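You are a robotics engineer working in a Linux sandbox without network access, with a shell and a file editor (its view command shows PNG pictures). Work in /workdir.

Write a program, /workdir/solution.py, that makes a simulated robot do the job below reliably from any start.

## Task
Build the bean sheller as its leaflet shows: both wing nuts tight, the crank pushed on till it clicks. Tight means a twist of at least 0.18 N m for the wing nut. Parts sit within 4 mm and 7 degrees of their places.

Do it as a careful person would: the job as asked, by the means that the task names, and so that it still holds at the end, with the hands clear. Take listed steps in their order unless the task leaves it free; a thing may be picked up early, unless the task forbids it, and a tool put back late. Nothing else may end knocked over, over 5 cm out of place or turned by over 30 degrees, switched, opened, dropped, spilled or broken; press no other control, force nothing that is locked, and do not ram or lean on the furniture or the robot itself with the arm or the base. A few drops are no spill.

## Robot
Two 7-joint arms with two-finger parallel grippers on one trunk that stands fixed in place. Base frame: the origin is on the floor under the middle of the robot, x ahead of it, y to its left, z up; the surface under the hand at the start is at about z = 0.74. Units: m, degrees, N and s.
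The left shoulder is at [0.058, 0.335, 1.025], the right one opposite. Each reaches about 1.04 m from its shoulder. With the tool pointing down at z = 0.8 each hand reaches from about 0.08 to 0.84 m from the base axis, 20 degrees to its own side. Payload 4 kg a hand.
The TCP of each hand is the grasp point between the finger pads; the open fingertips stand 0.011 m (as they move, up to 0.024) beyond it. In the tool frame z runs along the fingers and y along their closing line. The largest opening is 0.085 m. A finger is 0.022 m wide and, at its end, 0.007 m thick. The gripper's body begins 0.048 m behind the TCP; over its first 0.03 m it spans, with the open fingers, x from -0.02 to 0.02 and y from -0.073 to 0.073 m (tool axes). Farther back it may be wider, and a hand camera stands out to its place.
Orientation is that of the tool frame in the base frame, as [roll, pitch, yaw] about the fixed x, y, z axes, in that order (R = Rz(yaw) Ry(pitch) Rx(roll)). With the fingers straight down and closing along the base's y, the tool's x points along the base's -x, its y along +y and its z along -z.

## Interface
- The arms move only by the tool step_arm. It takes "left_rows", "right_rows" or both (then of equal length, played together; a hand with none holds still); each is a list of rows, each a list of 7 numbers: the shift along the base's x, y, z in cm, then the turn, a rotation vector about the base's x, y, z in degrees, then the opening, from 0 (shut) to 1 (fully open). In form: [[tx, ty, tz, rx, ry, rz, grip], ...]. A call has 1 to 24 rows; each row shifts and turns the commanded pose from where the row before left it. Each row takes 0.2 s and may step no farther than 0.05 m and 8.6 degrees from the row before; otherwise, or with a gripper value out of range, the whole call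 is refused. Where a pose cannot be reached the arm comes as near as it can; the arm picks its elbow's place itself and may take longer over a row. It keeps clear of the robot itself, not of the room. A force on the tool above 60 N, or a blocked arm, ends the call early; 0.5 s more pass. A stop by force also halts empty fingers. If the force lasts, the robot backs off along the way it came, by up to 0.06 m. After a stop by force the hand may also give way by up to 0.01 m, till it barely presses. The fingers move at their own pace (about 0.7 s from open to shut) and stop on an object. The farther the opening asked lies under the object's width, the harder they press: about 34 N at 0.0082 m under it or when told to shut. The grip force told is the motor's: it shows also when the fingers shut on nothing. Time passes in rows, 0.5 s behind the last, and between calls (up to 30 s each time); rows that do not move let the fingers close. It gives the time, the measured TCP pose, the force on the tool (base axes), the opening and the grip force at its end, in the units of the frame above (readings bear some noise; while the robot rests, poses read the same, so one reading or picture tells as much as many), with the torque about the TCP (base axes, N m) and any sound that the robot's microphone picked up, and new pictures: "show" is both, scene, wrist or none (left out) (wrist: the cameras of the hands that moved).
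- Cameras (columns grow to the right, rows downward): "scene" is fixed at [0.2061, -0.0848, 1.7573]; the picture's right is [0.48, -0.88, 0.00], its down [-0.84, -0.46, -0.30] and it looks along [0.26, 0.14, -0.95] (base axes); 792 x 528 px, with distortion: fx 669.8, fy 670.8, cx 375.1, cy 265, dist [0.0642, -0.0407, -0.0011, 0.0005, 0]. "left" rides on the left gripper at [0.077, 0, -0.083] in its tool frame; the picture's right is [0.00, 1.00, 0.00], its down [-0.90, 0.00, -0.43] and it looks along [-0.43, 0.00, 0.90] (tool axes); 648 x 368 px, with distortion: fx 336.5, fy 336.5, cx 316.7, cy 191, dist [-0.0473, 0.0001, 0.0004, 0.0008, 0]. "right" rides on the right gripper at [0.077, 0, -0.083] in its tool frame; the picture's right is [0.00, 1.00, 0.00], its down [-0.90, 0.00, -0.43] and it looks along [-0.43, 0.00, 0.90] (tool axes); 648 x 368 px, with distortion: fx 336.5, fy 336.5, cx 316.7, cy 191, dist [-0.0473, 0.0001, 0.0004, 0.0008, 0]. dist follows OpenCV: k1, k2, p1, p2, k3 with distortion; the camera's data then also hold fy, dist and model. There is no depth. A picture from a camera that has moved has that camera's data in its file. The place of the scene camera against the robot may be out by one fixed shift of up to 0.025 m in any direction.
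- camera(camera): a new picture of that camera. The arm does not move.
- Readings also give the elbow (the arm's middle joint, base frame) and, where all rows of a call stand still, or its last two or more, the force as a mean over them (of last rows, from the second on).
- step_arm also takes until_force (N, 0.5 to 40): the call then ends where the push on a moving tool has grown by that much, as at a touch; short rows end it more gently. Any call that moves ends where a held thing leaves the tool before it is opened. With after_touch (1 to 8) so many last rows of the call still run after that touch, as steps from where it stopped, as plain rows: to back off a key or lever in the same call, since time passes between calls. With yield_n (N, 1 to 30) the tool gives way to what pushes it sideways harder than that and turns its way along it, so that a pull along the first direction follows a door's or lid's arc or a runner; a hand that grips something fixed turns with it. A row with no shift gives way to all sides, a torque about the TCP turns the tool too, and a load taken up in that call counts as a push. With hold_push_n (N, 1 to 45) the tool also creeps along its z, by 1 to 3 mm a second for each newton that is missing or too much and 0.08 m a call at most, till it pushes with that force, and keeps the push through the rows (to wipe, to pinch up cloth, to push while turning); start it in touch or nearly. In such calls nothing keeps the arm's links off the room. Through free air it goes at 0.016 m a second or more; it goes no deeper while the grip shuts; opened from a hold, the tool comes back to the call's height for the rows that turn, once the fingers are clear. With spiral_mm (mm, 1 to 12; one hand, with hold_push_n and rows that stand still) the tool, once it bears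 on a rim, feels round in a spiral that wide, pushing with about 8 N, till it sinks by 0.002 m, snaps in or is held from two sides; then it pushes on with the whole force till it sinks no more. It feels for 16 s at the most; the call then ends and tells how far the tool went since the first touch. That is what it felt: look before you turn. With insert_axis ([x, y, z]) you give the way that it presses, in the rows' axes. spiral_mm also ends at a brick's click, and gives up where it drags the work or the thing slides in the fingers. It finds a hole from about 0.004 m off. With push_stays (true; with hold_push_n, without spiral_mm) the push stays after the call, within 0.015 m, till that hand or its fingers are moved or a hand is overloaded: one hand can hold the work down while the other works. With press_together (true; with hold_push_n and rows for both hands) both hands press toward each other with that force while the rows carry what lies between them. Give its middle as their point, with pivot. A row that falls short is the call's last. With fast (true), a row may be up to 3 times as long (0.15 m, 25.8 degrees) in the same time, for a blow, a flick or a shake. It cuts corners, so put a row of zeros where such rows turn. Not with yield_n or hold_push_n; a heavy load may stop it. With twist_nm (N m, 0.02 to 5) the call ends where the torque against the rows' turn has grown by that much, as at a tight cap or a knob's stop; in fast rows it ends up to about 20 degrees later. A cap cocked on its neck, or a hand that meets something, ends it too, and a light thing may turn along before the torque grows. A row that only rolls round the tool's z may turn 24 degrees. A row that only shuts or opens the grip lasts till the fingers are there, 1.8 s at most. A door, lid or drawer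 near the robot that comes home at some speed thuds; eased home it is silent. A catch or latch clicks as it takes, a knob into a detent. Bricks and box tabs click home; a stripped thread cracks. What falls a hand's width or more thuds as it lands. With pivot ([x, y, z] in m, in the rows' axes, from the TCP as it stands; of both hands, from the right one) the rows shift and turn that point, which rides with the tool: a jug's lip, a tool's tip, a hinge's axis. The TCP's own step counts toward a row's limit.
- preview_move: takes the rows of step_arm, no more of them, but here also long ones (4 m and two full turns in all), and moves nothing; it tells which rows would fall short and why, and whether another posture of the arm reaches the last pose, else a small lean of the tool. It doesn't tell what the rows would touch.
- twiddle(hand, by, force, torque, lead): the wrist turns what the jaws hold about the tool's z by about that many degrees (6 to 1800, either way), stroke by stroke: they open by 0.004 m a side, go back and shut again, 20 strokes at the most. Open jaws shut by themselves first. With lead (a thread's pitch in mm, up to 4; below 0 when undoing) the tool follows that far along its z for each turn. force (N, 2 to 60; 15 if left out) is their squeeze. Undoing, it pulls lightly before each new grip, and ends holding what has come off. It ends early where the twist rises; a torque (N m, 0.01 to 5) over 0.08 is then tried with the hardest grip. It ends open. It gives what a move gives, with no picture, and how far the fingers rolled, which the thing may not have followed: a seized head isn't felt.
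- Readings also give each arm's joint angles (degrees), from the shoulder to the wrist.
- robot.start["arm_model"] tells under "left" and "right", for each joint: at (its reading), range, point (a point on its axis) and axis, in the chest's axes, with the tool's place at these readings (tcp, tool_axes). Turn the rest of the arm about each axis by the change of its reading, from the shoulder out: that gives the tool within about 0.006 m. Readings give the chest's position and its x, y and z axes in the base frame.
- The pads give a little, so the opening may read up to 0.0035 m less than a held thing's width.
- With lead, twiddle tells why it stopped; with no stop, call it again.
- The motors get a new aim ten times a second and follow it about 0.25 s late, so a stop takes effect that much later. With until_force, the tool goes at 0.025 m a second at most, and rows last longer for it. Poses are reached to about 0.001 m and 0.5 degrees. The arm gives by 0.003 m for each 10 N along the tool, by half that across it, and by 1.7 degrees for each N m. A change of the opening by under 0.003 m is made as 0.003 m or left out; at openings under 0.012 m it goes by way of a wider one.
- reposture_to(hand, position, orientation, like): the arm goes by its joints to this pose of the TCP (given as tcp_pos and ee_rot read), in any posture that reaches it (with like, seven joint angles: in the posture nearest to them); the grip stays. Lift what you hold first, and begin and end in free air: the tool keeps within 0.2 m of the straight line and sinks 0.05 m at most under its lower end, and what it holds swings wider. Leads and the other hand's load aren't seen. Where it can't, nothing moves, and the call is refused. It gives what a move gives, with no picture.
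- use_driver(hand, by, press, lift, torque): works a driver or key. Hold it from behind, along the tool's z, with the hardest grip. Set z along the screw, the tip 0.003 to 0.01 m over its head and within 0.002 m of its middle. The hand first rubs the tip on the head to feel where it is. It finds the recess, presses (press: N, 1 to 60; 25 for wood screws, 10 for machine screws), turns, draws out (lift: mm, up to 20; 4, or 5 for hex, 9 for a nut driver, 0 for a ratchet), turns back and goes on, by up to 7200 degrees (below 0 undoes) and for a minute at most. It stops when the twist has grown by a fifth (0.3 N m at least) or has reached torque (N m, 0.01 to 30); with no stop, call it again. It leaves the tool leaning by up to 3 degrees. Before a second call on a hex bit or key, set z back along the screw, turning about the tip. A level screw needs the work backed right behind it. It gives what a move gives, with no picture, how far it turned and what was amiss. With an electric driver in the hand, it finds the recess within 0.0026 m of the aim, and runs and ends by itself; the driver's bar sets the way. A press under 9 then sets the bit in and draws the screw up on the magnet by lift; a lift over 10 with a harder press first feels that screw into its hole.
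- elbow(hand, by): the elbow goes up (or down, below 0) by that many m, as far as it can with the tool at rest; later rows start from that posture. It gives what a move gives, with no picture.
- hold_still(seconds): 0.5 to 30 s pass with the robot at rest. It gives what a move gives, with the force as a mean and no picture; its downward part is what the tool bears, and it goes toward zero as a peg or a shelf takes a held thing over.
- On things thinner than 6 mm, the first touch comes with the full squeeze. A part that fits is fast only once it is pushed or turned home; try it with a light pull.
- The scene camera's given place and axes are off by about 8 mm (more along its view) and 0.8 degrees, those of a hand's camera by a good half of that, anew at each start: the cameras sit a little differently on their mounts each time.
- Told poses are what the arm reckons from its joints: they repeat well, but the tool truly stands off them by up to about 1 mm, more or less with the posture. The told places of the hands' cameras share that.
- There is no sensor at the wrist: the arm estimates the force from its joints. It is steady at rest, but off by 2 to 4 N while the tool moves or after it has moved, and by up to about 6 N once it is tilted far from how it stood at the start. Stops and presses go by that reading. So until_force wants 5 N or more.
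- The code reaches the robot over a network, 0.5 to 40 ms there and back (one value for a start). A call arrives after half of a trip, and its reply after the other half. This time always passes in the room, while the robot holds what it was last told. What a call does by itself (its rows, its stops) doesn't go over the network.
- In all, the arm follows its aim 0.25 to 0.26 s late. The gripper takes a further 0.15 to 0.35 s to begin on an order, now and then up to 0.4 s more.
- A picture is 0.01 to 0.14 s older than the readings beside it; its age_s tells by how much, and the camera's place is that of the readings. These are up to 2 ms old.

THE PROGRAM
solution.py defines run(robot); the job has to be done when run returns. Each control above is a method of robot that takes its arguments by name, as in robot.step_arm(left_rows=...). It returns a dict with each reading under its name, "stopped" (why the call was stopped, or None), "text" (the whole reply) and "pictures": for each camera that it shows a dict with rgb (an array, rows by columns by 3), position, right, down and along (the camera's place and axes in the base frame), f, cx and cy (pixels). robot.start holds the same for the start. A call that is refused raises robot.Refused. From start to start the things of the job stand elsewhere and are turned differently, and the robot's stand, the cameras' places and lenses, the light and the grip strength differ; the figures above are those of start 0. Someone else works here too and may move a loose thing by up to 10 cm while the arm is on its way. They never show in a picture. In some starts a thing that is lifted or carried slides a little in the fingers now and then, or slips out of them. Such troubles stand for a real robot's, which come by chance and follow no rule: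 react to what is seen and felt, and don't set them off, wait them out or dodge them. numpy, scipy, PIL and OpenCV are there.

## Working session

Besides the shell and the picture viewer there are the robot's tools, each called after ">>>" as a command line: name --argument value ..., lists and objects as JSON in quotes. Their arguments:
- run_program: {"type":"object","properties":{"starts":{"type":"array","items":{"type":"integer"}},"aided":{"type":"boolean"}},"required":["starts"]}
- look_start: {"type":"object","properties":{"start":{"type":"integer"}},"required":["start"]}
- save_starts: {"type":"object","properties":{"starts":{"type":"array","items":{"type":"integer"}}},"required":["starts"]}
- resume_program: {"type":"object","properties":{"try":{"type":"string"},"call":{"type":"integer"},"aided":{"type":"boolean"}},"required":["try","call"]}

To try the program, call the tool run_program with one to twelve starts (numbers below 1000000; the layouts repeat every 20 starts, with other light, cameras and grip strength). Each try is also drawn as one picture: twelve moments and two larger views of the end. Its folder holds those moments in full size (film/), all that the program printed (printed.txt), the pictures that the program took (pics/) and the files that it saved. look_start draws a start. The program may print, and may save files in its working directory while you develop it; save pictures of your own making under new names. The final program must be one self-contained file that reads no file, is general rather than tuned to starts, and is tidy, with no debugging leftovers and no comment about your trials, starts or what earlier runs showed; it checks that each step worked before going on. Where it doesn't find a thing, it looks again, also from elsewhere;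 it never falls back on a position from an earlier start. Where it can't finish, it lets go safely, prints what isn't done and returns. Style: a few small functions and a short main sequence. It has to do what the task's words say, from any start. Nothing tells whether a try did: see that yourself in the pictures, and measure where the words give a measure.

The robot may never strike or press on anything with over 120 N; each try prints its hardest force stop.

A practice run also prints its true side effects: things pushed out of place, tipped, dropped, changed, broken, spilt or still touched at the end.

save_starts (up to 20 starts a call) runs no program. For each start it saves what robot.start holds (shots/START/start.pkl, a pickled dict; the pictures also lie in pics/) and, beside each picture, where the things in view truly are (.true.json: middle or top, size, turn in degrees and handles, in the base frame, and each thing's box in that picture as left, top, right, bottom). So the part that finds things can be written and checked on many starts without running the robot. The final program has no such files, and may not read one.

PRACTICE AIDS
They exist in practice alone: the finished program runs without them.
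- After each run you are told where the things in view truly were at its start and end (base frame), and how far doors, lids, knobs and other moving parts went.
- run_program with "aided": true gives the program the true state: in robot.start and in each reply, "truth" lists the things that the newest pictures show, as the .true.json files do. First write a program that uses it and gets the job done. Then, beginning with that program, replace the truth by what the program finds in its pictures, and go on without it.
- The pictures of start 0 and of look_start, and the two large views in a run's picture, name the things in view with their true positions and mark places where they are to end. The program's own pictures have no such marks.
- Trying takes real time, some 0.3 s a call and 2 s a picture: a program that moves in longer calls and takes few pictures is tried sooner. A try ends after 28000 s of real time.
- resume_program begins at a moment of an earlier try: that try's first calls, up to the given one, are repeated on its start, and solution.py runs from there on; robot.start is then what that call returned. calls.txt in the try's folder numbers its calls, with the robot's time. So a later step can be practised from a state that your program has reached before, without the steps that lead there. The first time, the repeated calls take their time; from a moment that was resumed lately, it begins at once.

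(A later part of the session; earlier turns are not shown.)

```bash
cd /workdir/dev; cat src/70_plan.py
```

```text
# ---------------------------------------------------------------- planning how to move a part

BITES = {(0, 14): 0, (0, 9): 0.7, (0, 5.5): 2, (0, 3): 4, (4.5, 4): 3.5, (-4.5, 4): 3.5, (5.5, 9): 3, (-5.5, 9): 3}
ROUGH_BITES = {6: 3, 9: 1.5, 13: 0.5, 20: 0}
SPARES = {16: 0, 9: 1.5, 5: 3.5}
HOVER = 70
LIFT = np.outer((0, 15, 40), Z)
Move = namedtuple("Move", "cost arm part start end seat")


class Seat:
    """A part's place in the sheller.

    way: where the part has to pass, measured from its place; it begins to engage at the last of these.
    mate: the earlier seat whose part guides it in.   turns: the ways round that it may go in.
    nudges: the sideways shifts that it is eased through on its way home, so that it catches on nothing.
    push: the force that it may take to get it in, in N.   slack: how far short it may stop, for it is pressed home later.
    """

    def __init__(self, kind, point, way, mate=None, turns=None, nudges=(), push=6, slack=2.3):
        self.kind, self.T, self.mate, self.part = kind, pose(point), mate, None
        self.way, self.turns, self.nudges = np.array(way, float).reshape(-1, 3), turns or kind.alike, nudges
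        self.out, self.push, self.slack = unit(self.way[-1]), push, slack

    def height(self, T):
        """How far a part at T stands out of the seat."""
        return apply(T - self.T, self.kind.shape.centre) @ self.out

    def in_line(self, T):
        return np.linalg.norm(np.cross(T[:3, 3] - self.T[:3, 3], self.out)) < 9


@cache
def grasps(kind):
    """The cost, the width and the tool's pose in the part's frame, for each way to hold the part."""
    found = {}
    for (point, axis, width, cost), sign, angle, (aside, bite) in itertools.product(kind.grips, BOTH, range(0, 360, 15), BITES):
        y, z = sign * axis, turn(axis, angle) @ np.roll(axis, 1)
        grasp = pose(point, np.c_[np.cross(y, z), y, z]) @ pose((aside, 0, bite - tip_reach(width)))
        found.setdefault(min(tuple(np.round(flip @ grasp, 2).flat) for flip in kind.flips), (cost + BITES[aside, bite], width, grasp))
    return list(found.values())


@cache
def crank_grasps():
    """Like grasps, for the crank: across its arm, between the hub and the handle, so that it can be pushed on."""
    choices = ((0, -25, 0, 3), (0, -25, 15, 3), (1, -23, 22, 1), (1, -19, 40, 1), (2, -20, 35, 0))
    return [(cost, 6, pose((x, -18.7, 0), turn(X, side) @ turn(Y, -lean) @ turn(Z, way) @ DOWN) @ pose(Z * (bite - tip_reach(6))))
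            for (cost, x, lean, bite), side, way in itertools.product(choices, (0, 180), (0, 180))]


def lying_nut_grasps(T):
    """Like grasps, for a nut on its side at T: level grips on the wing tips, with the pads just clear of the table."""
    width, lowest = NUT.grips[0][2], apply(T, NUT.shape.corners)[:, 2].min()
    floor, y = min((TABLE, MAT, 0), key=lambda level: abs(level - lowest)), unit(np.cross(Z, T[:3, 2]))
    for sign, lean in itertools.product(BOTH, range(0, 46, 15)):
        z = turn(y, lean) @ -Z
        R = np.c_[np.cross(sign * y, z), sign * y, z]
        edge = np.array(sorted(pads(round(width)).pieces[0].corners[:6] * (1, 0, 1) @ R.T, key=lambda corner: corner[2])[:2])
        yield 0, width, inv(T) @ pose(np.r_[apply(T, Z * 16)[:2] - edge[:, :2].mean(0), floor + 1.8 - edge[0, 2]], R)


def rough_grasps(kind, T):
    """Like grasps, for a part in an awkward place at T: every stretch of it that the pads can squeeze from above."""
    for yaw, lean in itertools.product(range(0, 180, 15), (0, 20, -20, 40, -40, 55, -55)):
        R = turn(Z, yaw) @ turn(Y, lean) @ DOWN
        points, centre = apply(T, kind.shape.probes) @ R, apply(T, kind.shape.centre) @ R
        for x, (bite, cost) in itertools.product(np.arange(points[:, 0].min(), points[:, 0].max(), 5), ROUGH_BITES.items()):
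            tip = points[np.abs(points[:, 0] - x) < 10, 2].min() + bite
            outside = np.maximum(np.abs(points[:, 0] - x) - 10, points[:, 2] - tip + 1)
            held = points[outside < 0]
            low, high, width = held[:, 1].min(), held[:, 1].max(), np.ptp(held[:, 1])
            faces = held[held[:, 1] < low + 0.8, ::2], held[held[:, 1] > high - 0.8, ::2]
            askew = np.linalg.norm(np.maximum(0, np.maximum(*(a.min(0) - b.max(0) for a, b in (faces, faces[::-1]))))) / (width + 3)
            taper = np.ptp(points[outside < 3, 1]) - width
            if 3 < width < 72 and askew < 0.4 and taper < 3:
                tool = pose(R @ (x, (low + high) / 2, tip - tip_reach(width)), R)
                yield from ((cost + 10 * askew + 1.5 * taper + abs(x - centre[0]) / 20, width, inv(T) @ tool @ A) for A in HALF_TURN)


def lying_nut(kind, T):
    return kind is NUT and T[2, 2] < 0.7


def holds(kind, T):
    """The ways to hold the part as it lies at T."""
    if lying_nut(kind, T):
        return [*lying_nut_grasps(T), *((cost + 3, width, grasp) for cost, width, grasp in grasps(NUT) if abs(T[2, 0]) > 0.15 or width < 30)]
    return crank_grasps() if kind is CRANK else grasps(kind)


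def lean_cost(T, weight):
    lean, roll = np.degrees(np.arccos(np.clip(-T[2, 2], -1, 1))), np.degrees(np.arcsin(min(1, abs(T[2, 1]))))
    return weight * ((lean / 15) ** 1.5 + roll / 10 + 2 * max(0, -T[2, 0])) if lean < 66 else np.inf


class Site:
    """A pose at which the hand might take up or put down a part, with a first cost; way holds the shifts that it passes."""

    def __init__(self, cost, kind, part, grasp, width, solids, way):
        self.cost, self.kind, self.part, self.tool, self.width, self.solids, self.way = cost, kind, part, part @ grasp, width, solids, way
        self.reach = cache(lambda arm: arm.reach([backed(self.tool, HOVER), self.tool, shifted(self.tool, way[-1])]))

    @cached_property
    def room(self):
        """The cost of the hand's nearness to other things as it comes, shuts or opens and leaves; and the opening for that."""
        shut, options = 4, [(np.inf, self.width)]
        for by in self.way:
            shut = clearance(hand_at(shifted(self.tool, by), self.width), self.solids, shut) if shut > 0.9 else 0
        for spare, cost in SPARES.items() if shut > 0.9 else ():
            gap, opening = shut, min(self.width + spare, WIDEST)
            for by in (0, 12, 30, HOVER):
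                gap = clearance(hand_at(backed(self.tool, by), opening), [(self.kind.shape, self.part), *self.solids], gap)
            options.append((cost + 4 - gap if gap > 0.9 else np.inf, opening))
            if gap == shut:
                break
        return min(options)

    @property
    def opening(self):
        return self.room[1]


def best_site(arm, sites, bound):
    """The whole cost of the best of the sites for this arm, and that site; None unless it costs less than the bound."""
    best = None
    for site in sites:
        if site.cost < bound and (cost := site.cost + site.room[0] + arm.wariness(site.tool)) < bound:
            if (cost := cost + site.reach(arm)[0]) < bound:
                best, bound = (cost, site), cost - 0.3
    return best


def sites(kind, options, grasp, width, solids, way, weight):
    """The sites for those of the options (cost, part's pose) at which the hand does not lean too far, the cheapest first."""
    costed = [(cost + lean_cost(P @ grasp, weight), P) for cost, P in options]
    return sorted((Site(cost, kind, P, grasp, width, solids, way) for cost, P in costed if np.isfinite(cost)), key=lambda site: site.cost)


class Errand:
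    """The task of bringing a part to one of the goals (cost, pose): at the seat if there is one, else on the mat."""

    def __init__(self, bench, part, goals, seat=None):
        self.bench, self.part, self.goals, self.seat = bench, part, goals, seat
        self.solids, self.known, self.bound = bench.solids(part), {}, 22 if seat else 31

    def ends(self, grasp, width):
        kind, seat, key = self.part.kind, self.seat, grasp.round(2).tobytes()
            way, weight = (LIFT, 0.5) if seat is None else (np.r_[LIFT[:2], seat.way[::-1]], 3 if kind is NUT else 1)
            self.known[key] = sites(kind, self.goals, grasp, width, self.solids, way, weight)

    def best_move(self, T, bound):
        """The best way to do it if the part lies at T, or None if there is none that costs less than the bound."""
        kind, best, candidates = self.part.kind, None, []
        lying = [(0, T @ A) for A in kind.alike]
        for cost, width, grasp in [] if self.seat and lying_nut(kind, T) else holds(kind, T):
            if (starts := sites(kind, lying, grasp, width, self.solids, LIFT, 0.5)) and (ends := self.ends(grasp, width)):
                candidates.append((cost, starts, ends))
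        arms = self.bench.arms[1:] if self.seat and kind is CRANK else self.bench.arms
        for (cost, starts, ends), arm in itertools.product(sorted(candidates, key=lambda c: c[0] + c[1][0].cost + c[2][0].cost), arms):
            fewer, more = (ends, starts) if self.seat else (starts, ends)
            first = best_site(arm, fewer, bound - cost - more[0].cost)
            if second := first and best_site(arm, more, bound - cost - first[0]):
                start, end = (second[1], first[1]) if self.seat else (first[1], second[1])
                best = Move(cost + first[0] + second[0], arm, self.part, start, end, self.seat)
                bound = best.cost - 0.3
        return best

    def prelude(self, ups):
        """The errand of setting the part down, as it lies or with one of these directions up, so that this one becomes easy."""
        ups = [*ups, *(up for up in [self.part.T[2, :3]] if np.max(np.array(ups) @ up) < 0.99)]
        goals = [(cost + move.cost, T) for cost, T in spot_goals(self.bench, self.part, ups) if (move := self.best_move(T, self.bound - 3))]
        least = min((cost for cost, _ in goals), default=0)
        return Errand(self.bench, self.part, [(cost - least, T @ A) for cost, T in goals for A in self.part.kind.alike])


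def cheapest(errands):
    best = None
    for errand in errands:
        best = errand.best_move(errand.part.T, best.cost if best else errand.bound) or best
    return best


def seat_goals(seat):
    """The poses at which a part may be let go into the seat, with their costs."""
    return [(0.15 * height, shifted(seat.T @ A, Z * height)) for height in range(seat.kind.fall, -1, -3) for A in seat.turns]


def spot_goals(bench, part, ups):
    """Poses on free spots of the mat, with one of these directions of the part up."""
    kind, others = part.kind, [(BASE, pose()), (STANDS, pose()), *bench.things(part)]
    spots = grid(np.arange(-160, 81, 30), np.arange(-330, 331, 30), [MAT + 4])
    gaps = np.min([shape.distance(apply(inv(T), spots * (1, 1, 0) + Z * z)) for shape, T in others for z in (MAT + 4, 15, 50)], axis=0)
    room = gaps - np.linalg.norm(kind.shape.half[:2])
    costs, goals = np.where(room > 12, np.maximum(0, 55 - room) / 12 + np.abs(spots[:, 1]) / 150, np.inf), []
    turns = [turn(Z, yaw) @ upright(up) for up in ups for yaw in np.arange(0, kind.period(up), 45)]
    for _ in range(4):
        if np.isfinite(cost := costs.min()):
            spot = spots[costs.argmin()]
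            goals += [(cost, resting(kind, R, spot, MAT)) for R in turns]
            costs[np.linalg.norm(spots - spot, axis=1) < 80] = np.inf
    return goals


def clearing_move(bench, parts):
    """A move, with no end chosen yet, that takes one of the parts or a neighbour out of a tight corner; or None."""
    def remoteness(other):
        return min(np.linalg.norm((other.centre - part.centre)[:2]) for part in parts) - other.centre[2] + 130 * bool(other.kind.perch)

    for part in sorted((part for part in bench.loose() if not part.moved and remoteness(part) < 150), key=remoteness):
        solids = bench.solids(part)
        starts = sorted((site for cost, width, grasp in rough_grasps(part.kind, part.T)
                         for site in sites(part.kind, [(cost, part.T)], grasp, width, solids, LIFT, 0.5)), key=lambda site: site.cost)
        if best := best_site(arm := bench.arms[int(part.centre[1] < 0)], starts, 25):
            return Move(best[0], arm, part, best[1], None, None)
    return None


def next_move(bench, seat, parts):
    """The move that takes one of the parts to the seat, or else the first of several moves that do."""
    errands = [Errand(bench, part, seat_goals(seat), seat) for part in parts]
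    for ups in ([Z], [up for up in seat.kind.rests if np.abs(up).max() > 0.99 or seat.kind is CHUTE]):
        if move := cheapest(errands):
            return move
        errands = [errand.prelude(ups) for errand in errands]
    if move := cheapest(errands) or clearing_move(bench, parts):
        return move
    raise Snag(f"there is no way to take the {seat.kind.name}")


def seats():
    """The seats in the leaflet's order."""
    frames = [Seat(FRAME, (0, y, 0), Z * STUD_TOP) for y in (62, -62)]
    brass, white, black = ([Seat(kind, frame.T[:3, 3] + Z * z, Z * (118 - z), frame, nudges=np.outer((2.2, 1), unit(frame.T[:3, 3])))
                            for frame in frames] for kind, z in ((BRASS, 40), (WHITE, 56), (BLACK, 87)))
    lower, upper = (Seat(kind, Z * z, [Z * (125 - z), Z * 7], nudges=np.outer((2.5, -2.5, 0), Y))
                    for kind, z in ((BLACK_ROLLER, 56), (WHITE_ROLLER, 87)))
    across = [pose(R=turn(Z, 90 * s)) @ flip for s in BOTH for flip in BUFFER.flips]
    return [*frames, *brass, lower, *white, upper, *black,
            *(Seat(BUFFER, below.T[:3, 3] + Z * 13, [Z * 20, Z * 11], below, across, push=13) for below in black),
            Seat(PAN, (66, 0, 0), Z * 6, nudges=1.8 * np.array([X + Y, Y - X, -X - Y, X - Y, 0 * X])), Seat(CHUTE, (-51.9, 0, 0), Z * 17.5),
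            Seat(PLATE, Z * 118, Z * 21.5, slack=5), *(Seat(NUT, (*at, THREAD_TOP), Z * 7, turns=[pose(R=turn(Z, a)) for a in range(0, 360, 45)]) for at in STUDS),
            Seat(GUARD, (0, 104, 0), [(0, 40, 19), Z * 19, Z * 11.5]),
            Seat(CRANK, (0, -82, 87), -Y * 18, upper, [pose(R=turn(Y, a)) for a in range(0, 360, 5)], slack=8)]
```

```bash
cd /workdir/dev; cat src/80_steps.py
```

```text
# ---------------------------------------------------------------- handling parts

IN_HAND = spread((1, 0.5, 0.8), (1, 3, 1))
ON_BASE = spread((1, 1, 0.7), 0.2)
SEATED = spread((0.7, 0.7, 0.1), (0.2, 0.2, 1))
SLIDES = grid(np.arange(-10, 10.5), [0], np.arange(-6, 20.5))
PITCH, TIGHT = 1, 0.42
HANGING = pose((0, -86.5, 87), turn(Y, -90))
TAPS = sorted(grid((0, 1, -1), (0, 1, -1, 2, -2), [0]), key=np.linalg.norm)
PLAY = grid(np.arange(-1.5, 2), np.arange(-1.5, 2), [0])


def look_at_load(bench, arm):
    """A view in which the hold on the load has been measured afresh."""
    view, shape, pinch = arm.look(), arm.load.kind.held, Z * 12
    tool, view.tool = view.tool, pose()
    swings = sorted(np.arange(-8, 9) * np.clip(90 / shape.radius, 1.5, 3), key=abs)
    trials = [pose(pinch, turn(Y, swing)) @ pose(-pinch) @ arm.hold for swing in swings]
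    trials += [arm.hold @ pose(R=turn(Z, a)) for a in range(-24, 25, 6) if arm.load.kind is NUT]
    others = [(other, inv(tool) @ T) for other, T in bench.fixtures() if clearance(hand_at(tool, arm.width), [(other, T)], 25) < 25]
    hold, seen = locate(shape, trials, SLIDES, [view], others, IN_HAND, apply(inv(arm.hold), pinch))
    note("in hand", show(pose(Z * -12) @ hold @ inv(arm.hold) @ pose(Z * 12)), seen, arm.width, wrong(arm.load, tool @ hold, tool))  # dev
    arm.hold, view.tool = hold, tool
    if seen < 0.12:
        raise Snag(f"the {arm.load.kind.name} does not sit in the fingers as it should")
    return view


def skimming(arm, tool, site):
    """The tool pose, at the height found by touch at which the shutting fingers just clear the table."""
    arm.step(shifted(tool, -Z * 7), 1, until_force=5)
    arm.relax()
    rise = 0.8 + (tip_reach(site.opening) - tip_reach(site.width)) * tool[2, 2]
    note("skim", arm.tool[2, 3] + rise - tool[2, 3], arm.force)  # dev
    return shifted(tool, Z * (arm.tool[2, 3] + rise - tool[2, 3]))


def take(bench, move):
    """Grips the part."""
    arm, part, site = move.arm, move.part, move.start
    grasp = inv(site.part) @ site.tool
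    arm.grip(site.opening)
    arm.travel(backed(site.tool, HOVER), site.reach(arm)[1])
    _, T, agreement = bench.check(part, site.part, [arm.look()])
    note("before grasp", T is not None and show(pose(-site.part[:3, 3]) @ T @ inv(site.part) @ pose(site.part[:3, 3])), agreement, wrong(part, T))  # dev
    if agreement < SEEN or apart(T @ grasp, site.tool)[0] > 5:
        raise Snag(f"the {part.kind.name} is not where it was")
    part.T, tool = T, T @ grasp
    arm.move(backed(tool, 35))
    if move.end and lying_nut(part.kind, T) and site.width > 30 and abs(site.tool[2, 1]) < 0.05:
        tool = shifted(site.tool, (tool - site.tool)[:3, 3] * (1, 1, 0))
        arm.move(shifted(tool, Z * 3), 3, until_force=7)
        tool = skimming(arm, tool, site)
    else:
        arm.move(tool, 3, until_force=7)
    arm.settle(tool)
    arm.grip(site.width - 9 if move.end else 0)
    note("gripped", arm.width, arm.read("grip_force"), arm.force, show(inv(tool) @ arm.tool))  # dev
    if not arm.pinching or (move.end and abs(arm.width - site.width + 0.5) > min(3.5, site.width / 2)):
        raise Snag(f"the {part.kind.name} is not between the fingers")
    arm.load, arm.hold = part, shifted(inv(tool) @ T, (inv(arm.tool) @ tool)[:3, 3] * (1, 0, 1))


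def lift(arm, seat):
    """Frees the load: back along the way into the seat if it is on that way, else straight up."""
    if not seat.in_line(arm.carried):
        return arm.move(shifted(arm.tool, Z * 25), 5)
    length = seat.way[0] @ seat.out
    for by in (seat.out * max(0, length - seat.height(arm.carried)), seat.way[0] + seat.out * (20 - length)):
        arm.move(shifted(arm.tool, by), 4, until_force=15)


def seat_as_seen(bench, arm, seat):
    """The correction that takes the seat's drawn place to where this arm finds it now."""
    view = look_at_load(bench, arm)
    load = [(arm.load.kind.shape, view.tool @ arm.hold)]
    fix, share = fit(BASE, pose(), [view], bench.things() + load, prior=ON_BASE, pivot=seat.T[:3, 3])
    note("base seen", show(inv(seat.T) @ fix @ seat.T), share)  # dev
    if seat.mate:
        mate = seat.mate.part
        T, share = fit(mate.kind.shape, fix @ mate.T, [view], [(BASE, fix), *bench.things(mate), *load], (4, 3, 3, 2, 2, 2), SEATED)
        note("mate seen", show(inv(mate.T) @ inv(fix) @ T), share)  # dev
        fix = T @ inv(mate.T)
    return fix


def approach(move):
    """Where the load has to pass on its way in, measured from where it is let go; it waits at the first of these."""
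    way = move.seat.way - move.seat.out * move.seat.height(move.end.part)
    return [way[0] + move.seat.out * 20, *way[:-1], way[-1] + move.seat.out * 8, way[-1] + move.seat.out * 3]


def bring(arm, site, by):
    """Carries the load to where it waits, that far from its place at the site."""
    hover = shifted(site.part, by) @ inv(arm.hold)
    joints = arm.reach([hover, site.part @ inv(arm.hold)])[1]
    arm.travel(hover, site.reach(arm)[1] if joints is None else joints)


def line_up(bench, move):
    """Takes the load on to the mouth of its seat and gives its goal there."""
    arm, goal = move.arm, seat_as_seen(bench, move.arm, move.seat) @ move.end.part
    for by in approach(move)[1:]:
        arm.move(shifted(goal, by) @ inv(arm.hold), 4, until_force=8)
    arm.settle(shifted(goal, by) @ inv(arm.hold))
    return goal


def hold_down(arm):
    """Presses on the top plate with the shut fingertips and keeps up the push."""
    tool = pose((0, 15, PLATE_TOP), turn(X, -15) @ turn(Z, -90) @ DOWN) @ pose(-Z * tip_reach(4))
    arm.grip(4)
    arm.travel(backed(tool, 30), arm.reach([backed(tool, 30), tool])[1], alone=False)
    arm.move(backed(tool, 7))
    arm.play([np.zeros(6)] * 10, hold_push_n=35, push_stays=True)
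    if arm.force[2] < 20:
        raise Snag("the sheller is not held down")


def shortfall(arm, seat, goal):
    return (arm.carried[:3, 3] - goal[:3, 3]) @ seat.out


def sink(arm, seat, goal):
    """Eases the load toward its goal, and lightly onto its seat, till it is there or bears on something; tells how far it is short."""
    beyond = 1.5 * (seat.height(goal) < 2) + 0.3 * (seat.push - 6)
    stopped = arm.carry(shifted(goal, -seat.out * beyond), 2, until_force=seat.push)
    note("sink", stopped and stopped[:60], show(inv(goal) @ arm.carried), arm.force)  # dev
    return shortfall(arm, seat, goal)


def feel_round(arm, seat, goal):
    """Lets the load find its way in from where it bears on a rim; gives the goal in line with that."""
    arm.look()  # dev
    arm.play([np.zeros(6)] * 2, hold_push_n=8, spiral_mm=4, insert_axis=(arm.chain.frame[:3, :3].T @ -seat.out).tolist())
    note("spiral", show(inv(goal) @ arm.carried), arm.force)  # dev
    return pose(arm.carried[:3, 3] - seat.out * shortfall(arm, seat, goal), goal[:3, :3])


def tap_round(arm, seat, goal):
    """Tries the load beside the rim that it bears on, without dragging it; gives the goal in line with the way in."""
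    short = shortfall(arm, seat, goal)
    for by in TAPS:
        arm.carry(shifted(arm.carried, seat.out * 4), 2)
        arm.settle(shifted(goal, by + seat.out * (short + 4)) @ inv(arm.hold))
        arm.carry(shifted(goal, by + seat.out * (short - 4)), 2, until_force=seat.push)
        note("tap", by, show(inv(goal) @ arm.carried), arm.force)  # dev
        if shortfall(arm, seat, goal) < short - 3:
            return shifted(goal, by)
    raise Snag(f"the {seat.kind.name} finds no way in")


def insert(arm, seat, goal):
    """Lowers the load to its goal; tells whether it got there."""
    for _ in range(3):
        if (short := sink(arm, seat, goal)) < 7 and len(seat.nudges):
            for nudge in seat.nudges:
                stopped = arm.carry(shifted(goal, nudge + seat.out * (max(0, shortfall(arm, seat, goal)) - 1.5)), 1, until_force=10)
                note("nudge", bool(stopped), show(inv(goal) @ arm.carried), arm.force)  # dev
            short = sink(arm, seat, shifted(goal, seat.nudges[-1]))
        if short < seat.slack:
            return True
        goal = (tap_round if seat.kind is GUARD else feel_round)(arm, seat, goal)
    return sink(arm, seat, goal) < seat.slack


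def push_on(arm, seat, goal):
    """Pushes the crank along its shaft, harder step by step, until it clicks; then draws the roller back to its place."""
    for wanted in range(10, 56, 3):
        if arm.clicked:
            arm.relax()
            return arm.settle(shifted(arm.tool, seat.out * (seat.height(HANGING) - shortfall(arm, seat, goal))))
        arm.shove(-seat.out * np.clip(0.5 * (wanted - arm.force @ seat.out), 0.5, 3))
        note("push", wanted, arm.clicked, show(inv(goal) @ arm.carried), arm.force, arm.other.force)  # dev
    raise Snag("the crank does not click")


def let_go(arm, opening):
    arm.relax()
    arm.load.T, arm.load = arm.carried, None
    arm.grip(opening)
    arm.move(backed(arm.tool, 25), 5)
    arm.move(backed(arm.tool, HOVER - 25))


def set_down(arm, site):
    part = arm.load
    bring(arm, site, Z * 35)
    stopped = arm.carry(shifted(site.part, -Z * 3), 2, until_force=5)
    note("set down", stopped and stopped[:60], show(inv(site.part) @ arm.carried), arm.force)  # dev
    let_go(arm, site.opening)
    part.T, part.studied = site.part, False


def press_home(arm, top):
    """Presses down on the point with the shut fingertips."""
    tool = pose(top + Z * tip_reach(4), upright(-arm.tool[:3, 2]) @ arm.tool[:3, :3])
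    arm.grip(4)
    arm.move(backed(tool, 14))
    arm.play([np.zeros(6)] * 12, hold_push_n=26)
    note("pressed", show(inv(tool) @ arm.tool), arm.force)  # dev
    arm.move(backed(tool, 45))
    arm.grip(WIDEST)


def put_in(bench, move):
    """Takes the load into its seat and lets go of it."""
    arm, seat = move.arm, move.seat
    bring(arm, move.end, approach(move)[0])
    if seat.kind is CRANK:
        hold_down(arm.other)
    arm.clicked = False
    if not insert(arm, seat, goal := line_up(bench, move)):
        lift(arm, seat)
        if not insert(arm, seat, goal := line_up(bench, move)):
            raise Snag(f"the {seat.kind.name} does not go in")
    if seat.kind is CRANK:
        push_on(arm, seat, goal)
    note("let go", show(inv(goal) @ arm.carried), arm.force)  # dev
    let_go(arm, move.end.opening)
    if seat.kind is BUFFER:
        press_home(arm, goal[:3, 3] + Z * (seat.T[2, 3] + BUFFER.shape.high[2] - goal[2, 3]))


def upsets(seat, T):
    """T, and the poses near it in which a part may have come to rest at its seat."""
    kind, centre = seat.kind, apply(T, seat.kind.shape.centre)
    if kind is NUT:
        return [shifted(T, Z * z) @ pose(R=turn(Z, a)) for z in (0, -3, -6, 3, 6) for a in sorted(range(-90, 90, 10), key=abs)]
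    if kind is CRANK:
        return [T @ pose(R=turn(Y, a)) for a in sorted(range(-90, 91, 4), key=abs)]
    tilts = [pose(centre + Z * 2.6, turn(X, s * 3)) @ pose(-centre) @ T for s in BOTH if kind.shape.radius > 50]
    return [shifted(T, Z * z) for z in range(0, kind.fall + 12, 2)] + tilts


def inspect(bench, arm, part, seat, yaws):
    """The pose in which views from these sides show the part at its seat, or None."""
    shape, others, centre = part.kind.shape, bench.fixtures(part), part.centre
    side, views = np.sign(round(centre[1] / 30) or arm.side), [arm.look()]
    for yaw in yaws:
        with suppress(Snag):
            views.append(arm.look_at(centre, 130 + 1.5 * shape.radius, -yaw * side, -20))
    for view in views:
        view.tool = inv(fit(BASE, pose(), [view], [*others[1:], (shape, part.T)], prior=ON_BASE, pivot=centre)[0]) @ view.tool
    T, seen = locate(shape, upsets(seat, part.T), PLAY, views, others, spread((0.8, 0.8, 2), 2), shape.centre, 0.003)
    note("seated", show(pose(-centre) @ T @ inv(part.T) @ pose(centre)), seen, np.max(apply(T - part.T, shape.corners) @ seat.out), wrong(part, T))  # dev
    return T if seen > 0.22 else None


def confirm(bench, arm, part, seat, expected):
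    """Finds out whether a part that has left the hand sits in its seat; if not, it counts as loose wherever it is seen."""
    part.seat = seat.part = None
    for yaws in ((60,), (25, 95)):
        part.T = expected
        if (T := inspect(bench, arm, part, seat, yaws)) is not None:
            if np.max(apply(T - expected, part.kind.shape.corners) @ seat.out) > seat.slack + part.kind.fall:
                part.T, part.studied = T, True
            else:
                part.seat, seat.part = seat, part
                part.T = pose(np.r_[expected[:2, 3], T[2, 3]], upright(T[:3, 2]) @ T[:3, :3]) if part.kind is NUT else expected
            return
        bench.parts.remove(part)
        bench.look_around(part.centre)
        if part.kind not in bench.missing():
            return
        bench.parts.append(part)
    bench.parts.remove(part)


def best_posture(bench, tools):
    """Of these tool poses, the one that an arm can come down on best: that arm, the pose and the joint angles above it."""
    options = [(arm, tool, *arm.reach([backed(tool, 30), tool])) for arm in bench.arms for tool in tools]
    arm, tool, cost, joints = min(options, key=lambda o: o[2] + (0 if o[3] is None else np.abs(o[3][6]) / 30))
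    if joints is None:
        raise Snag("neither arm can reach the place")
    return arm, tool, joints


def comes_tight(arm):
    """Whether the twist on the nut rises and holds up as it is turned on by small steps."""
    twists = []
    while len(twists) < 5 or (len(twists) < 16 and np.mean(twists[-4:]) > TIGHT / 3):
        arm.roll(3, 3)
        twists.append(arm.twist)
        note("twist", arm.twist, arm.width)  # dev
        if len(twists) > 1 and min(twists[-2:]) > TIGHT:
            return True
    return False


def screw_down(arm, nut, halfway):
    """Turns the nut down its stud by half turns of the wings until it is tight; halfway is the tool's pose in the middle of each."""
    tool = halfway @ pose(R=turn(Z, -90))
    arm.roll(-90, 22.5)
    for _ in range(24):
        arm.move(tool, 5, until_force=8)
        arm.settle(tool)
        arm.grip(0)
        note("wings", arm.width, arm.force, tool[2, 3] - tip_reach(3))  # dev
        if not 2 < arm.width < 7:
            raise Snag("the wings are not between the fingers")
        turned = 0
        while turned < 175 and arm.roll(180 - turned, 10, PITCH / 2 * (1 - turned / 180), twist_nm=TIGHT):
            tight, turned = comes_tight(arm), apart(tool, arm.tool)[1]
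            note("stopped", tight, turned, show(arm.tool), wrong(nut, nut.T))  # dev
            if tight:
                nut.T = pose(np.r_[nut.T[:2, 3], PLATE_TOP], arm.tool[:3, :3] @ DOWN)
                return
        arm.grip(46)
        arm.roll(-180, 22.5)
        tool = backed(tool, -PITCH / 2 * (tool[2, 3] - tip_reach(3) > PLATE_TOP + 11.2))
    raise Snag("the wing nut does not come tight")


def tighten(bench, seat):
    """Screws the nut tight and looks at it; tells whether it is down on the plate."""
    nut, tight = seat.part, False
    arm, halfway, joints = best_posture(bench, [nut.T @ pose(Z * (11.2 + tip_reach(3)), turn(Z, 90 * s) @ DOWN) for s in BOTH])
    arm.grip(46)
    arm.travel(backed(halfway, 30), joints)
    with suppress(Snag):
        screw_down(arm, nut, halfway)
        tight = True
    arm.grip(46)
    arm.move(backed(arm.tool, HOVER))
    confirm(bench, arm, nut, seat, nut.T)
    return tight and seat.part and nut.T[2, 3] < PLATE_TOP + 3


def put_aside(bench, arm):
    """Sets the load down on a free spot, however it is held."""
    kind = arm.load.kind
    goals = [(cost, T @ A) for cost, T in spot_goals(bench, arm.load, kind.rests) for A in kind.alike]
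    goals += [(cost + 3 + z, shifted(T, Z * z)) for cost, T in spot_goals(bench, arm.load, [arm.carried[2, :3]]) for z in (0, 4, 10)]
    options = sites(kind, goals, inv(arm.hold), arm.width, bench.solids(), LIFT, 0.5)
    if not (best := best_site(arm, options, np.inf)):
        raise Snag(f"there is no room to put the {kind.name} down")
    set_down(arm, best[1])


def free_hand(bench, move, seat):
    """Leaves the hand empty and clear after a snag; tells whether the part has been set down in good order."""
    arm = move.arm
    arm.look()  # dev
    arm.snags.append((move.end if arm.load and move.end else move.start).tool)
    with suppress(Snag):
        arm.relax()
        if arm.load and arm.pinching:
            lift(arm, seat)
            put_aside(bench, arm)
            return True
    with suppress(Snag):
        if arm.load and arm.pinching:
            arm.step(shifted(arm.tool, Z * (TABLE - arm.tool[2, 3])), 5, until_force=6)
    if arm.load:
        arm.load.T, arm.load = arm.carried, None
    arm.grip(max(arm.opening, min(move.start.opening, arm.width + 16)))
    arm.step(backed(arm.tool, 25), 5)
    return False


def attempt(bench, seat):
    """Makes one move toward filling the seat, and brings what is known up to date whatever comes of it."""
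    move = next_move(bench, seat, bench.candidates(seat.kind))
    arm, part = move.arm, move.part
    note("move", seat.kind.name, arm.name, round(move.cost, 1), show(move.start.tool), move.end and show(move.end.tool), bool(move.seat), part.kind.name, move.start.width)  # dev
    try:
        take(bench, move)
        lift(arm, seat)
        if not move.end:
            part.moved = True
            return put_aside(bench, arm)
        look_at_load(bench, arm)
        if not move.seat:
            return set_down(arm, move.end)
        put_in(bench, move)
    except Snag as snag:
        note("SNAG", snag)  # dev
        part.studied, held = False, arm.load
        if free_hand(bench, move, seat):
            return
        if not (move.seat and seat.in_line(part.T)):
            bench.parts = [other for other in bench.parts if other is not held]
            return bench.look_around(part.centre)
    confirm(bench, arm, part, seat, HANGING if seat.kind is CRANK else shifted(move.end.part, -Z * seat.height(move.end.part)))


def fill(bench, seat):
    """Fits a part into the seat for good."""
    for arm in bench.arms:
        arm.snags = []
    for _ in range(16):
        if not seat.part:
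            attempt(bench, seat)
        if seat.part and (seat.kind is not NUT or tighten(bench, seat)):
            return
    raise Snag(f"the {seat.kind.name} could not be fitted")


def stand_clear(bench):
    for arm in bench.arms:
        with suppress(Snag):
            arm.park()
            arm.grip(WIDEST)


def run(robot):
    bench, todo = Bench(robot), seats()
    try:
        bench.survey()
        while todo:
            fill(bench, todo[0])
            todo.pop(0)
        print("The bean sheller is built: both wing nuts are tight and the crank has clicked on.")
    except (Snag, robot.Refused) as snag:
        print(f"Stopped, because {snag}. Not done: {', '.join(seat.kind.name for seat in todo)}.")
    stand_clear(bench)
```

```bash
cd /workdir/runs; ls | tail; cat 027_start72/log.txt | cut -c1-220 | tail -120
```

```text
025_start45
025_start49
025_start51
025_start52
025_start53
026_start62
026_start64
026_start67
027_start70
027_start72
[1205 3819s] set down stopped in row 20 (left hand): the force on the tool changed [ 0.55  0.67 -0.86  0.11 -0.27 -0.01] [1.3 1.3 0.9]
[1213 3853s] studied feed chute 1483.16 0.43 [ 0.02  0.53 -0.32] TRUE [ 0.3 -0.3  0.2] tilt 0 vs 1
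[1213 3853s] move feed chute left 1.0 [-157.96   87.23   53.24  165.93  -69.27   -0.78] [-51.9    0.    67.97   0.   180.     0.  ] True feed chute 56
[1216 3868s] before grasp [-0.36 -0.09 -0.61  0.37 -0.09 -0.04] 0.43 TRUE [0.7 0.  0.8] tilt 0 vs 1
[1223 3878s] gripped 55.9 32.6 [3.4 1.1 0.8] [ 0.48  0.41  0.24  0.03 -0.21 -0.24]
[1225 3880s] in hand [-0.37  0.03  0.06  0.35 -0.03  0.05] 0.47 55.9 TRUE [ 1.  -0.5 -1.7] tilt 0 vs 1
[1229 3890s] in hand [-0.06  0.   -0.2   0.17  0.54 -0.03] 0.51 55.9 TRUE [ 1.1 -0.  -1.6] tilt 1 vs 0
[1229 3890s] base seen [ 0.1  -0.09  0.24 -0.1  -0.23 -0.02] 0.56
[1236 3899s] sink None [ 0.43 -0.39 -1.66 -0.03 -0.06 -0.01] [ 2.5 -0.1  1.5]
[1236 3899s] let go [ 0.43 -0.39 -1.66 -0.03 -0.06 -0.01] [ 2.5 -0.1  1.5]
[1243 3920s] seated [-1.17 -0.56 -0.82  0.5   0.54 -0.12] 0.44 -0.3 TRUE [0.8 0.6 0.3] tilt 0 vs 1
[1244 3921s] == saved 13 feed chute
[1248 3937s] studied top plate 1587.67 0.48 [ 0.38 -0.31 -0.09] TRUE [-0.2 -0.   0.8] tilt 0 vs 0
[1248 3937s] move top plate left 4.6 [-169.76  294.99   11.15 -127.25 -127.18    0.02] [   0.      0.    134.97  127.28 -127.28    0.  ] True top plate 56
[1251 3953s] before grasp [ 0.   -0.36  0.36 -0.17  0.03  0.05] 0.62 TRUE [-0.2  0.3  0.5] tilt 0 vs 0
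[1258 3962s] gripped 55.9 26.7 [ 0.8 -0.4 -0.3] [ 0.38  1.05  0.33 -0.2   0.31  0.34]
[1260 3964s] in hand [-0.21 -0.02  0.22 -0.19  0.08 -0.01] 0.57 55.9 TRUE [ 1.2 -0.2 -0.5] tilt 0 vs 0
[1261 3965s] INJECT top plate at [-169.  294.   43.] v [ 1. -1.  2.]
[1263 3968s] SNAG the top plate has left the fingers
[1273 4001s] base [ 0.2   0.49  0.23  0.03 -0.02 -0.02] 0.42
[1279 4021s] found top plate [-168.78  292.53   -5.88    0.06   -0.12   -0.13] 0.55 TRUE [-0.2  0.5  0.9] tilt 0 vs 0
[1283 4044s] studied top plate 1594.05 0.47 [-0.08  0.11 -0.09] TRUE [-0.3  0.4  0.6] tilt 0 vs 0
[1283 4044s] move top plate left 4.6 [-168.71  292.57   11.4   127.03 -127.53    0.03] [  -0.     -0.    134.97 -127.28 -127.28   -0.  ] True top plate 56
[1286 4052s] before grasp [ 0.1  -0.01 -0.03 -0.02  0.03  0.17] 0.63 TRUE [-0.4  0.4  0.6] tilt 0 vs 0
[1293 4062s] gripped 55.9 32.8 [ 2.7  0.8 -0.5] [-0.81 -0.3   0.09  0.21  0.07 -0.23]
[1295 4064s] in hand [-0.78  0.06  0.02 -0.14  0.19 -0.11] 0.55 55.9 TRUE [-0.2 -0.4 -1.1] tilt 0 vs 0
[1299 4079s] in hand [-0.13 -0.06 -0.21 -0.09 -0.1   0.05] 0.49 55.9 TRUE [ 0.2 -0.3 -0.6] tilt 0 vs 0
[1299 4079s] base seen [ 0.69  0.18  0.75  0.11 -0.07  0.04] 0.55
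[1306 4089s] sink None [-0.18 -0.26 -1.37 -0.07  0.05  0.1 ] [ 1.4 -0.2 -0.5]
[1306 4089s] let go [-0.18 -0.26 -1.37 -0.07  0.05  0.1 ] [ 1.4 -0.2 -0.5]
[1312 4095s] seated [ 0.86  0.53 -0.18  0.32  0.45  0.15] 0.47 0.46 TRUE [0.1 0.5 0.2] tilt 0 vs 1
[1313 4096s] == saved 14 top plate
[1318 4115s] studied wing nut 197.95 0.28 [0.14 0.23 1.5 ] 
[1322 4127s] studied wing nut 234.02 0.29 [0.22 0.21 0.33] 
[1322 4127s] move wing nut left 10.8 [-195.24  -73.05    9.93  -83.53  112.37   34.6 ] [-167.75  -14.61   10.88 -126.91  -76.34  -52.7 ] False wing nut 35.3
[1326 4154s] before grasp [ 0.46 -0.52 -0.01  0.08 -0.16 -1.54] 0.26 
[1329 4161s] skim 0.91 [ 1.  -0.2 -0.2]
[1334 4166s] gripped 35.6 32.0 [ 0.9 -0.3  0.2] [-0.58  0.55  0.63 -0.14 -0.1   0.26]
[1336 4168s] in hand [ 0.07  0.07  0.16  0.75 -1.11 -0.18] 0.37 35.6 
[1337 4169s] INJECT wing nut at [-188.  -49.   83.] v [4. 7. 6.]
[1339 4172s] SNAG the wing nut has left the fingers
[1350 4220s] base [ 0.04  0.17  0.08 -0.02 -0.02  0.09] 0.45
[1356 4244s] found wing nut [-195.21  -58.9    -6.8    90.62  -24.51  -49.64] 0.34 
[1360 4256s] studied wing nut 248.0 0.3 [ 0.14 -0.04 -0.83] 
[1360 4256s] move wing nut left 10.8 [-213.79  -75.87    9.93 -142.91  -55.05  -59.19] [-167.98  -14.91   10.88  -71.17  118.8    29.54] False wing nut 35.3
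[1364 4279s] before grasp [ 0.41 -0.06 -0.07  0.09 -0.    0.1 ] 0.35 
[1367 4285s] skim 1.12 [ 1.7  1.  -0.1]
[1372 4291s] gripped 35.6 31.7 [-1.3  1.8  2.3] [-0.1  -0.25 -0.33  0.13 -0.01 -0.03]
[1374 4292s] in hand [ 0.02  0.04  0.43  0.44 -0.49  0.06] 0.37 35.6 
[1377 4308s] set down stopped in row 20 (left hand): the force on the tool changed [ 0.03  0.1   1.   -0.26  0.01  0.2 ] [ 0.6 -0.5 -0.6]
[1385 4326s] studied wing nut 237.28 0.32 [0.16 0.3  1.08] 
[1385 4326s] move wing nut left 1.4 [-160.24   -0.96   15.87   70.36 -165.45   -0.41] [  20.     62.    161.91  127.28 -127.28    0.  ] True wing nut 35.3
[1388 4332s] before grasp [-0.29 -0.36 -0.02 -0.02  0.1  -0.5 ] 0.37 
[1395 4342s] gripped 35.6 32.9 [2.7 1.  3.4] [ 0.33  0.87 -0.73  0.18 -0.28  0.1 ]
[1397 4343s] in hand [-0.53 -0.17  0.25  0.13 -0.68 -0.33] 0.43 35.6 
[1401 4348s] in hand [-0.21  0.    0.08 -0.09  0.66  0.18] 0.36 35.6 
[1401 4348s] base seen [ 0.37  0.04  0.31  0.05  0.19 -0.11] 0.51
[1408 4356s] sink stopped in row 7 (left hand): the force on the tool changed  [-0.28  0.53 -0.93 -0.23 -0.02  0.43] [1.7 2.2 2.3]
[1408 4356s] let go [-0.28  0.53 -0.93 -0.23 -0.02  0.43] [1.7 2.2 2.3]
[1414 4371s] seated [ 0.01 -0.13 -0.12 -0.64  0.49 -0.63] 0.34 0.05 
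[1423 4392s] wings 3.9 [ 1.9  0.2 -0.2] 143.58
[1432 4409s] wings 3.9 [ 3.7 -1.6 -0.6] 143.08
[1441 4424s] wings 3.9 [ 1.6  0.2 -1.7] 142.58
[1450 4440s] wings 3.9 [ 1.7  3.1 -0.8] 142.08
[1459 4457s] wings 3.9 [ 2.2  3.2 -0.4] 141.58
[1468 4473s] wings 3.9 [2.2 1.1 1.2] 141.08
[1477 4488s] wings 3.9 [ 1.9  1.  -0.8] 140.58
[1486 4504s] wings 3.9 [ 3.8  0.4 -0.8] 140.08
[1495 4521s] wings 3.9 [0.9 1.7 0.1] 139.58
[1504 4538s] wings 3.9 [ 0.5  1.1 -2.6] 139.08
[1513 4553s] wings 3.9 [ 1.7 -2.  -2.2] 138.58
[1522 4568s] wings 3.9 [ 2.2  2.4 -0.2] 138.08
[1531 4584s] wings 3.9 [4.4 2.3 1.2] 137.58
[1533 4587s] twist 0.33 4.4
[1534 4588s] twist 0.46 4.4
[1535 4588s] twist 0.53 4.7
[1535 4588s] stopped True 47.49 [  20.12   62.01  163.07 -164.24   73.33   -0.27] 
[1540 4601s] seated [-0.1  -0.25 -0.37  0.78 -0.33  1.7 ] 0.33 -0.24 
[1541 4602s] == saved 15 wing nut
[1541 4602s] move wing nut right 15.5 [-108.26 -318.31   11.24   90.11 -155.82    0.  ] [-163.01   -5.65   11.26  -92.65  154.33   -0.  ] False wing nut 35.3
[1545 4616s] before grasp [ 0.17 -0.08 -0.12  0.01  0.12  0.37] 0.32 
[1548 4623s] skim -1.52 [ 0.7 -1.5 -0.4]
[1553 4629s] gripped 35.6 32.1 [-1.8 -0.9  0.2] [ 0.44 -0.22  0.36 -0.01  0.2   0.08]
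[1555 4630s] in hand [-0.19  0.04  0.74  0.03  0.58 -0.65] 0.38 35.6 
[1556 4631s] INJECT wing nut at [-100. -304.   40.] v [-2. 13.  8.]
[1558 4634s] SNAG the wing nut has left the fingers
[1568 4672s] base [-0.23  0.18  0.16 -0.02 -0.02 -0.01] 0.44
[1574 4717s] found wing nut [-118.88 -300.16   -6.94   88.6   -38.21  -61.88] 0.34 
[1578 4741s] studied wing nut 242.18 0.29 [ 0.    0.02 -0.7 ] 
[1578 4741s] move wing nut left 14.3 [-141.3  -311.75    9.93  -30.38  132.17   12.59] [-168.02  -14.94   10.84 -127.09  -76.    -52.91] False wing nut 35.3
[1588 4778s] SNAG it found no way there; nothing moved
[1593 4783s] move wing nut left 13.9 [-141.3  -311.75    9.93 -153.78  -35.35  -63.7 ] [-168.02  -14.94   10.84  -71.01  118.74   29.56] False wing nut 35.3
[1594 4787s] SNAG no clear way for the left hand
[1599 4790s] move wing nut left 18.0 [-141.3  -311.75    9.93  -30.38  132.17   12.59] [-168.02  -14.94   10.84 -127.09  -76.    -52.91] False wing nut 35.3
[1600 4794s] SNAG no clear way for the left hand
[1605 4798s] move wing nut left 18.0 [-141.3  -311.75    9.93 -153.78  -35.35  -63.7 ] [-168.02  -14.94   10.84  -71.01  118.74   29.56] False wing nut 35.3
[1606 4802s] SNAG no clear way for the left hand
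[1611 4805s] move wing nut left 22.0 [-141.3  -311.75    9.93  -30.38  132.17   12.59] [-168.02  -14.94   10.84 -127.09  -76.    -52.91] False wing nut 35.3
[1612 4809s] SNAG no clear way for the left hand
[1617 4812s] move wing nut left 22.0 [-141.3  -311.75    9.93 -153.78  -35.35  -63.7 ] [-168.02  -14.94   10.84  -71.01  118.74   29.56] False wing nut 35.3
[1618 4816s] SNAG no clear way for the left hand
[1623 4820s] move wing nut left 26.0 [-141.3  -311.75    9.93  -30.38  132.17   12.59] [-168.02  -14.94   10.84 -127.09  -76.    -52.91] False wing nut 35.3
[1624 4824s] SNAG no clear way for the left hand
[1629 4827s] move wing nut left 26.0 [-141.3  -311.75    9.93 -153.78  -35.35  -63.7 ] [-168.02  -14.94   10.84  -71.01  118.74   29.56] False wing nut 35.3
[1630 4831s] SNAG no clear way for the left hand
[1635 4834s] move wing nut left 30.0 [-141.3  -311.75    9.93  -30.38  132.17   12.59] [-168.02  -14.94   10.84 -127.09  -76.    -52.91] False wing nut 35.3
[1636 4838s] SNAG no clear way for the left hand
[1641 4842s] move wing nut left 30.0 [-141.3  -311.75    9.93 -153.78  -35.35  -63.7 ] [-168.02  -14.94   10.84  -71.01  118.74   29.56] False wing nut 35.3
[1642 4845s] SNAG no clear way for the left hand
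[1647 4849s] move wing nut right 14.9 [-133.29 -307.86   11.24   40.33 -175.42    0.  ] [-158.15   -6.13   11.66 -144.47  107.37   -0.  ] False wing nut 35.3
[1648 4862s] SNAG no clear way for the left hand
[1653 4866s] move wing nut right 14.8 [-133.29 -307.86   11.24  175.42   40.33   -0.  ] [-163.03   -5.64   11.66  154.49   92.38    0.  ] False wing nut 35.3
[1654 4880s] SNAG no clear way for the left hand
[1659 4885s] move wing nut left 17.8 [-133.29 -307.86   11.24   40.33 -175.42    0.  ] [-163.03   -5.64   11.66  -92.38  154.49   -0.  ] False wing nut 35.3
[1660 4900s] SNAG no clear way for the left hand
[1665 4904s] move wing nut left 18.4 [-133.29 -307.86   11.24  175.42   40.33   -0.  ] [-163.03   -5.64   11.66  154.49   92.38    0.  ] False wing nut 35.3
[1666 4918s] SNAG no clear way for the left hand
[1671 4922s] move wing nut right 19.2 [-133.29 -307.86   11.24   40.33 -175.42    0.  ] [-158.15   -6.13   11.66 -144.47  107.37   -0.  ] False wing nut 35.3
[1672 4936s] SNAG no clear way for the left hand
[1677 4942s] FATAL the wing nut could not be fitted
```

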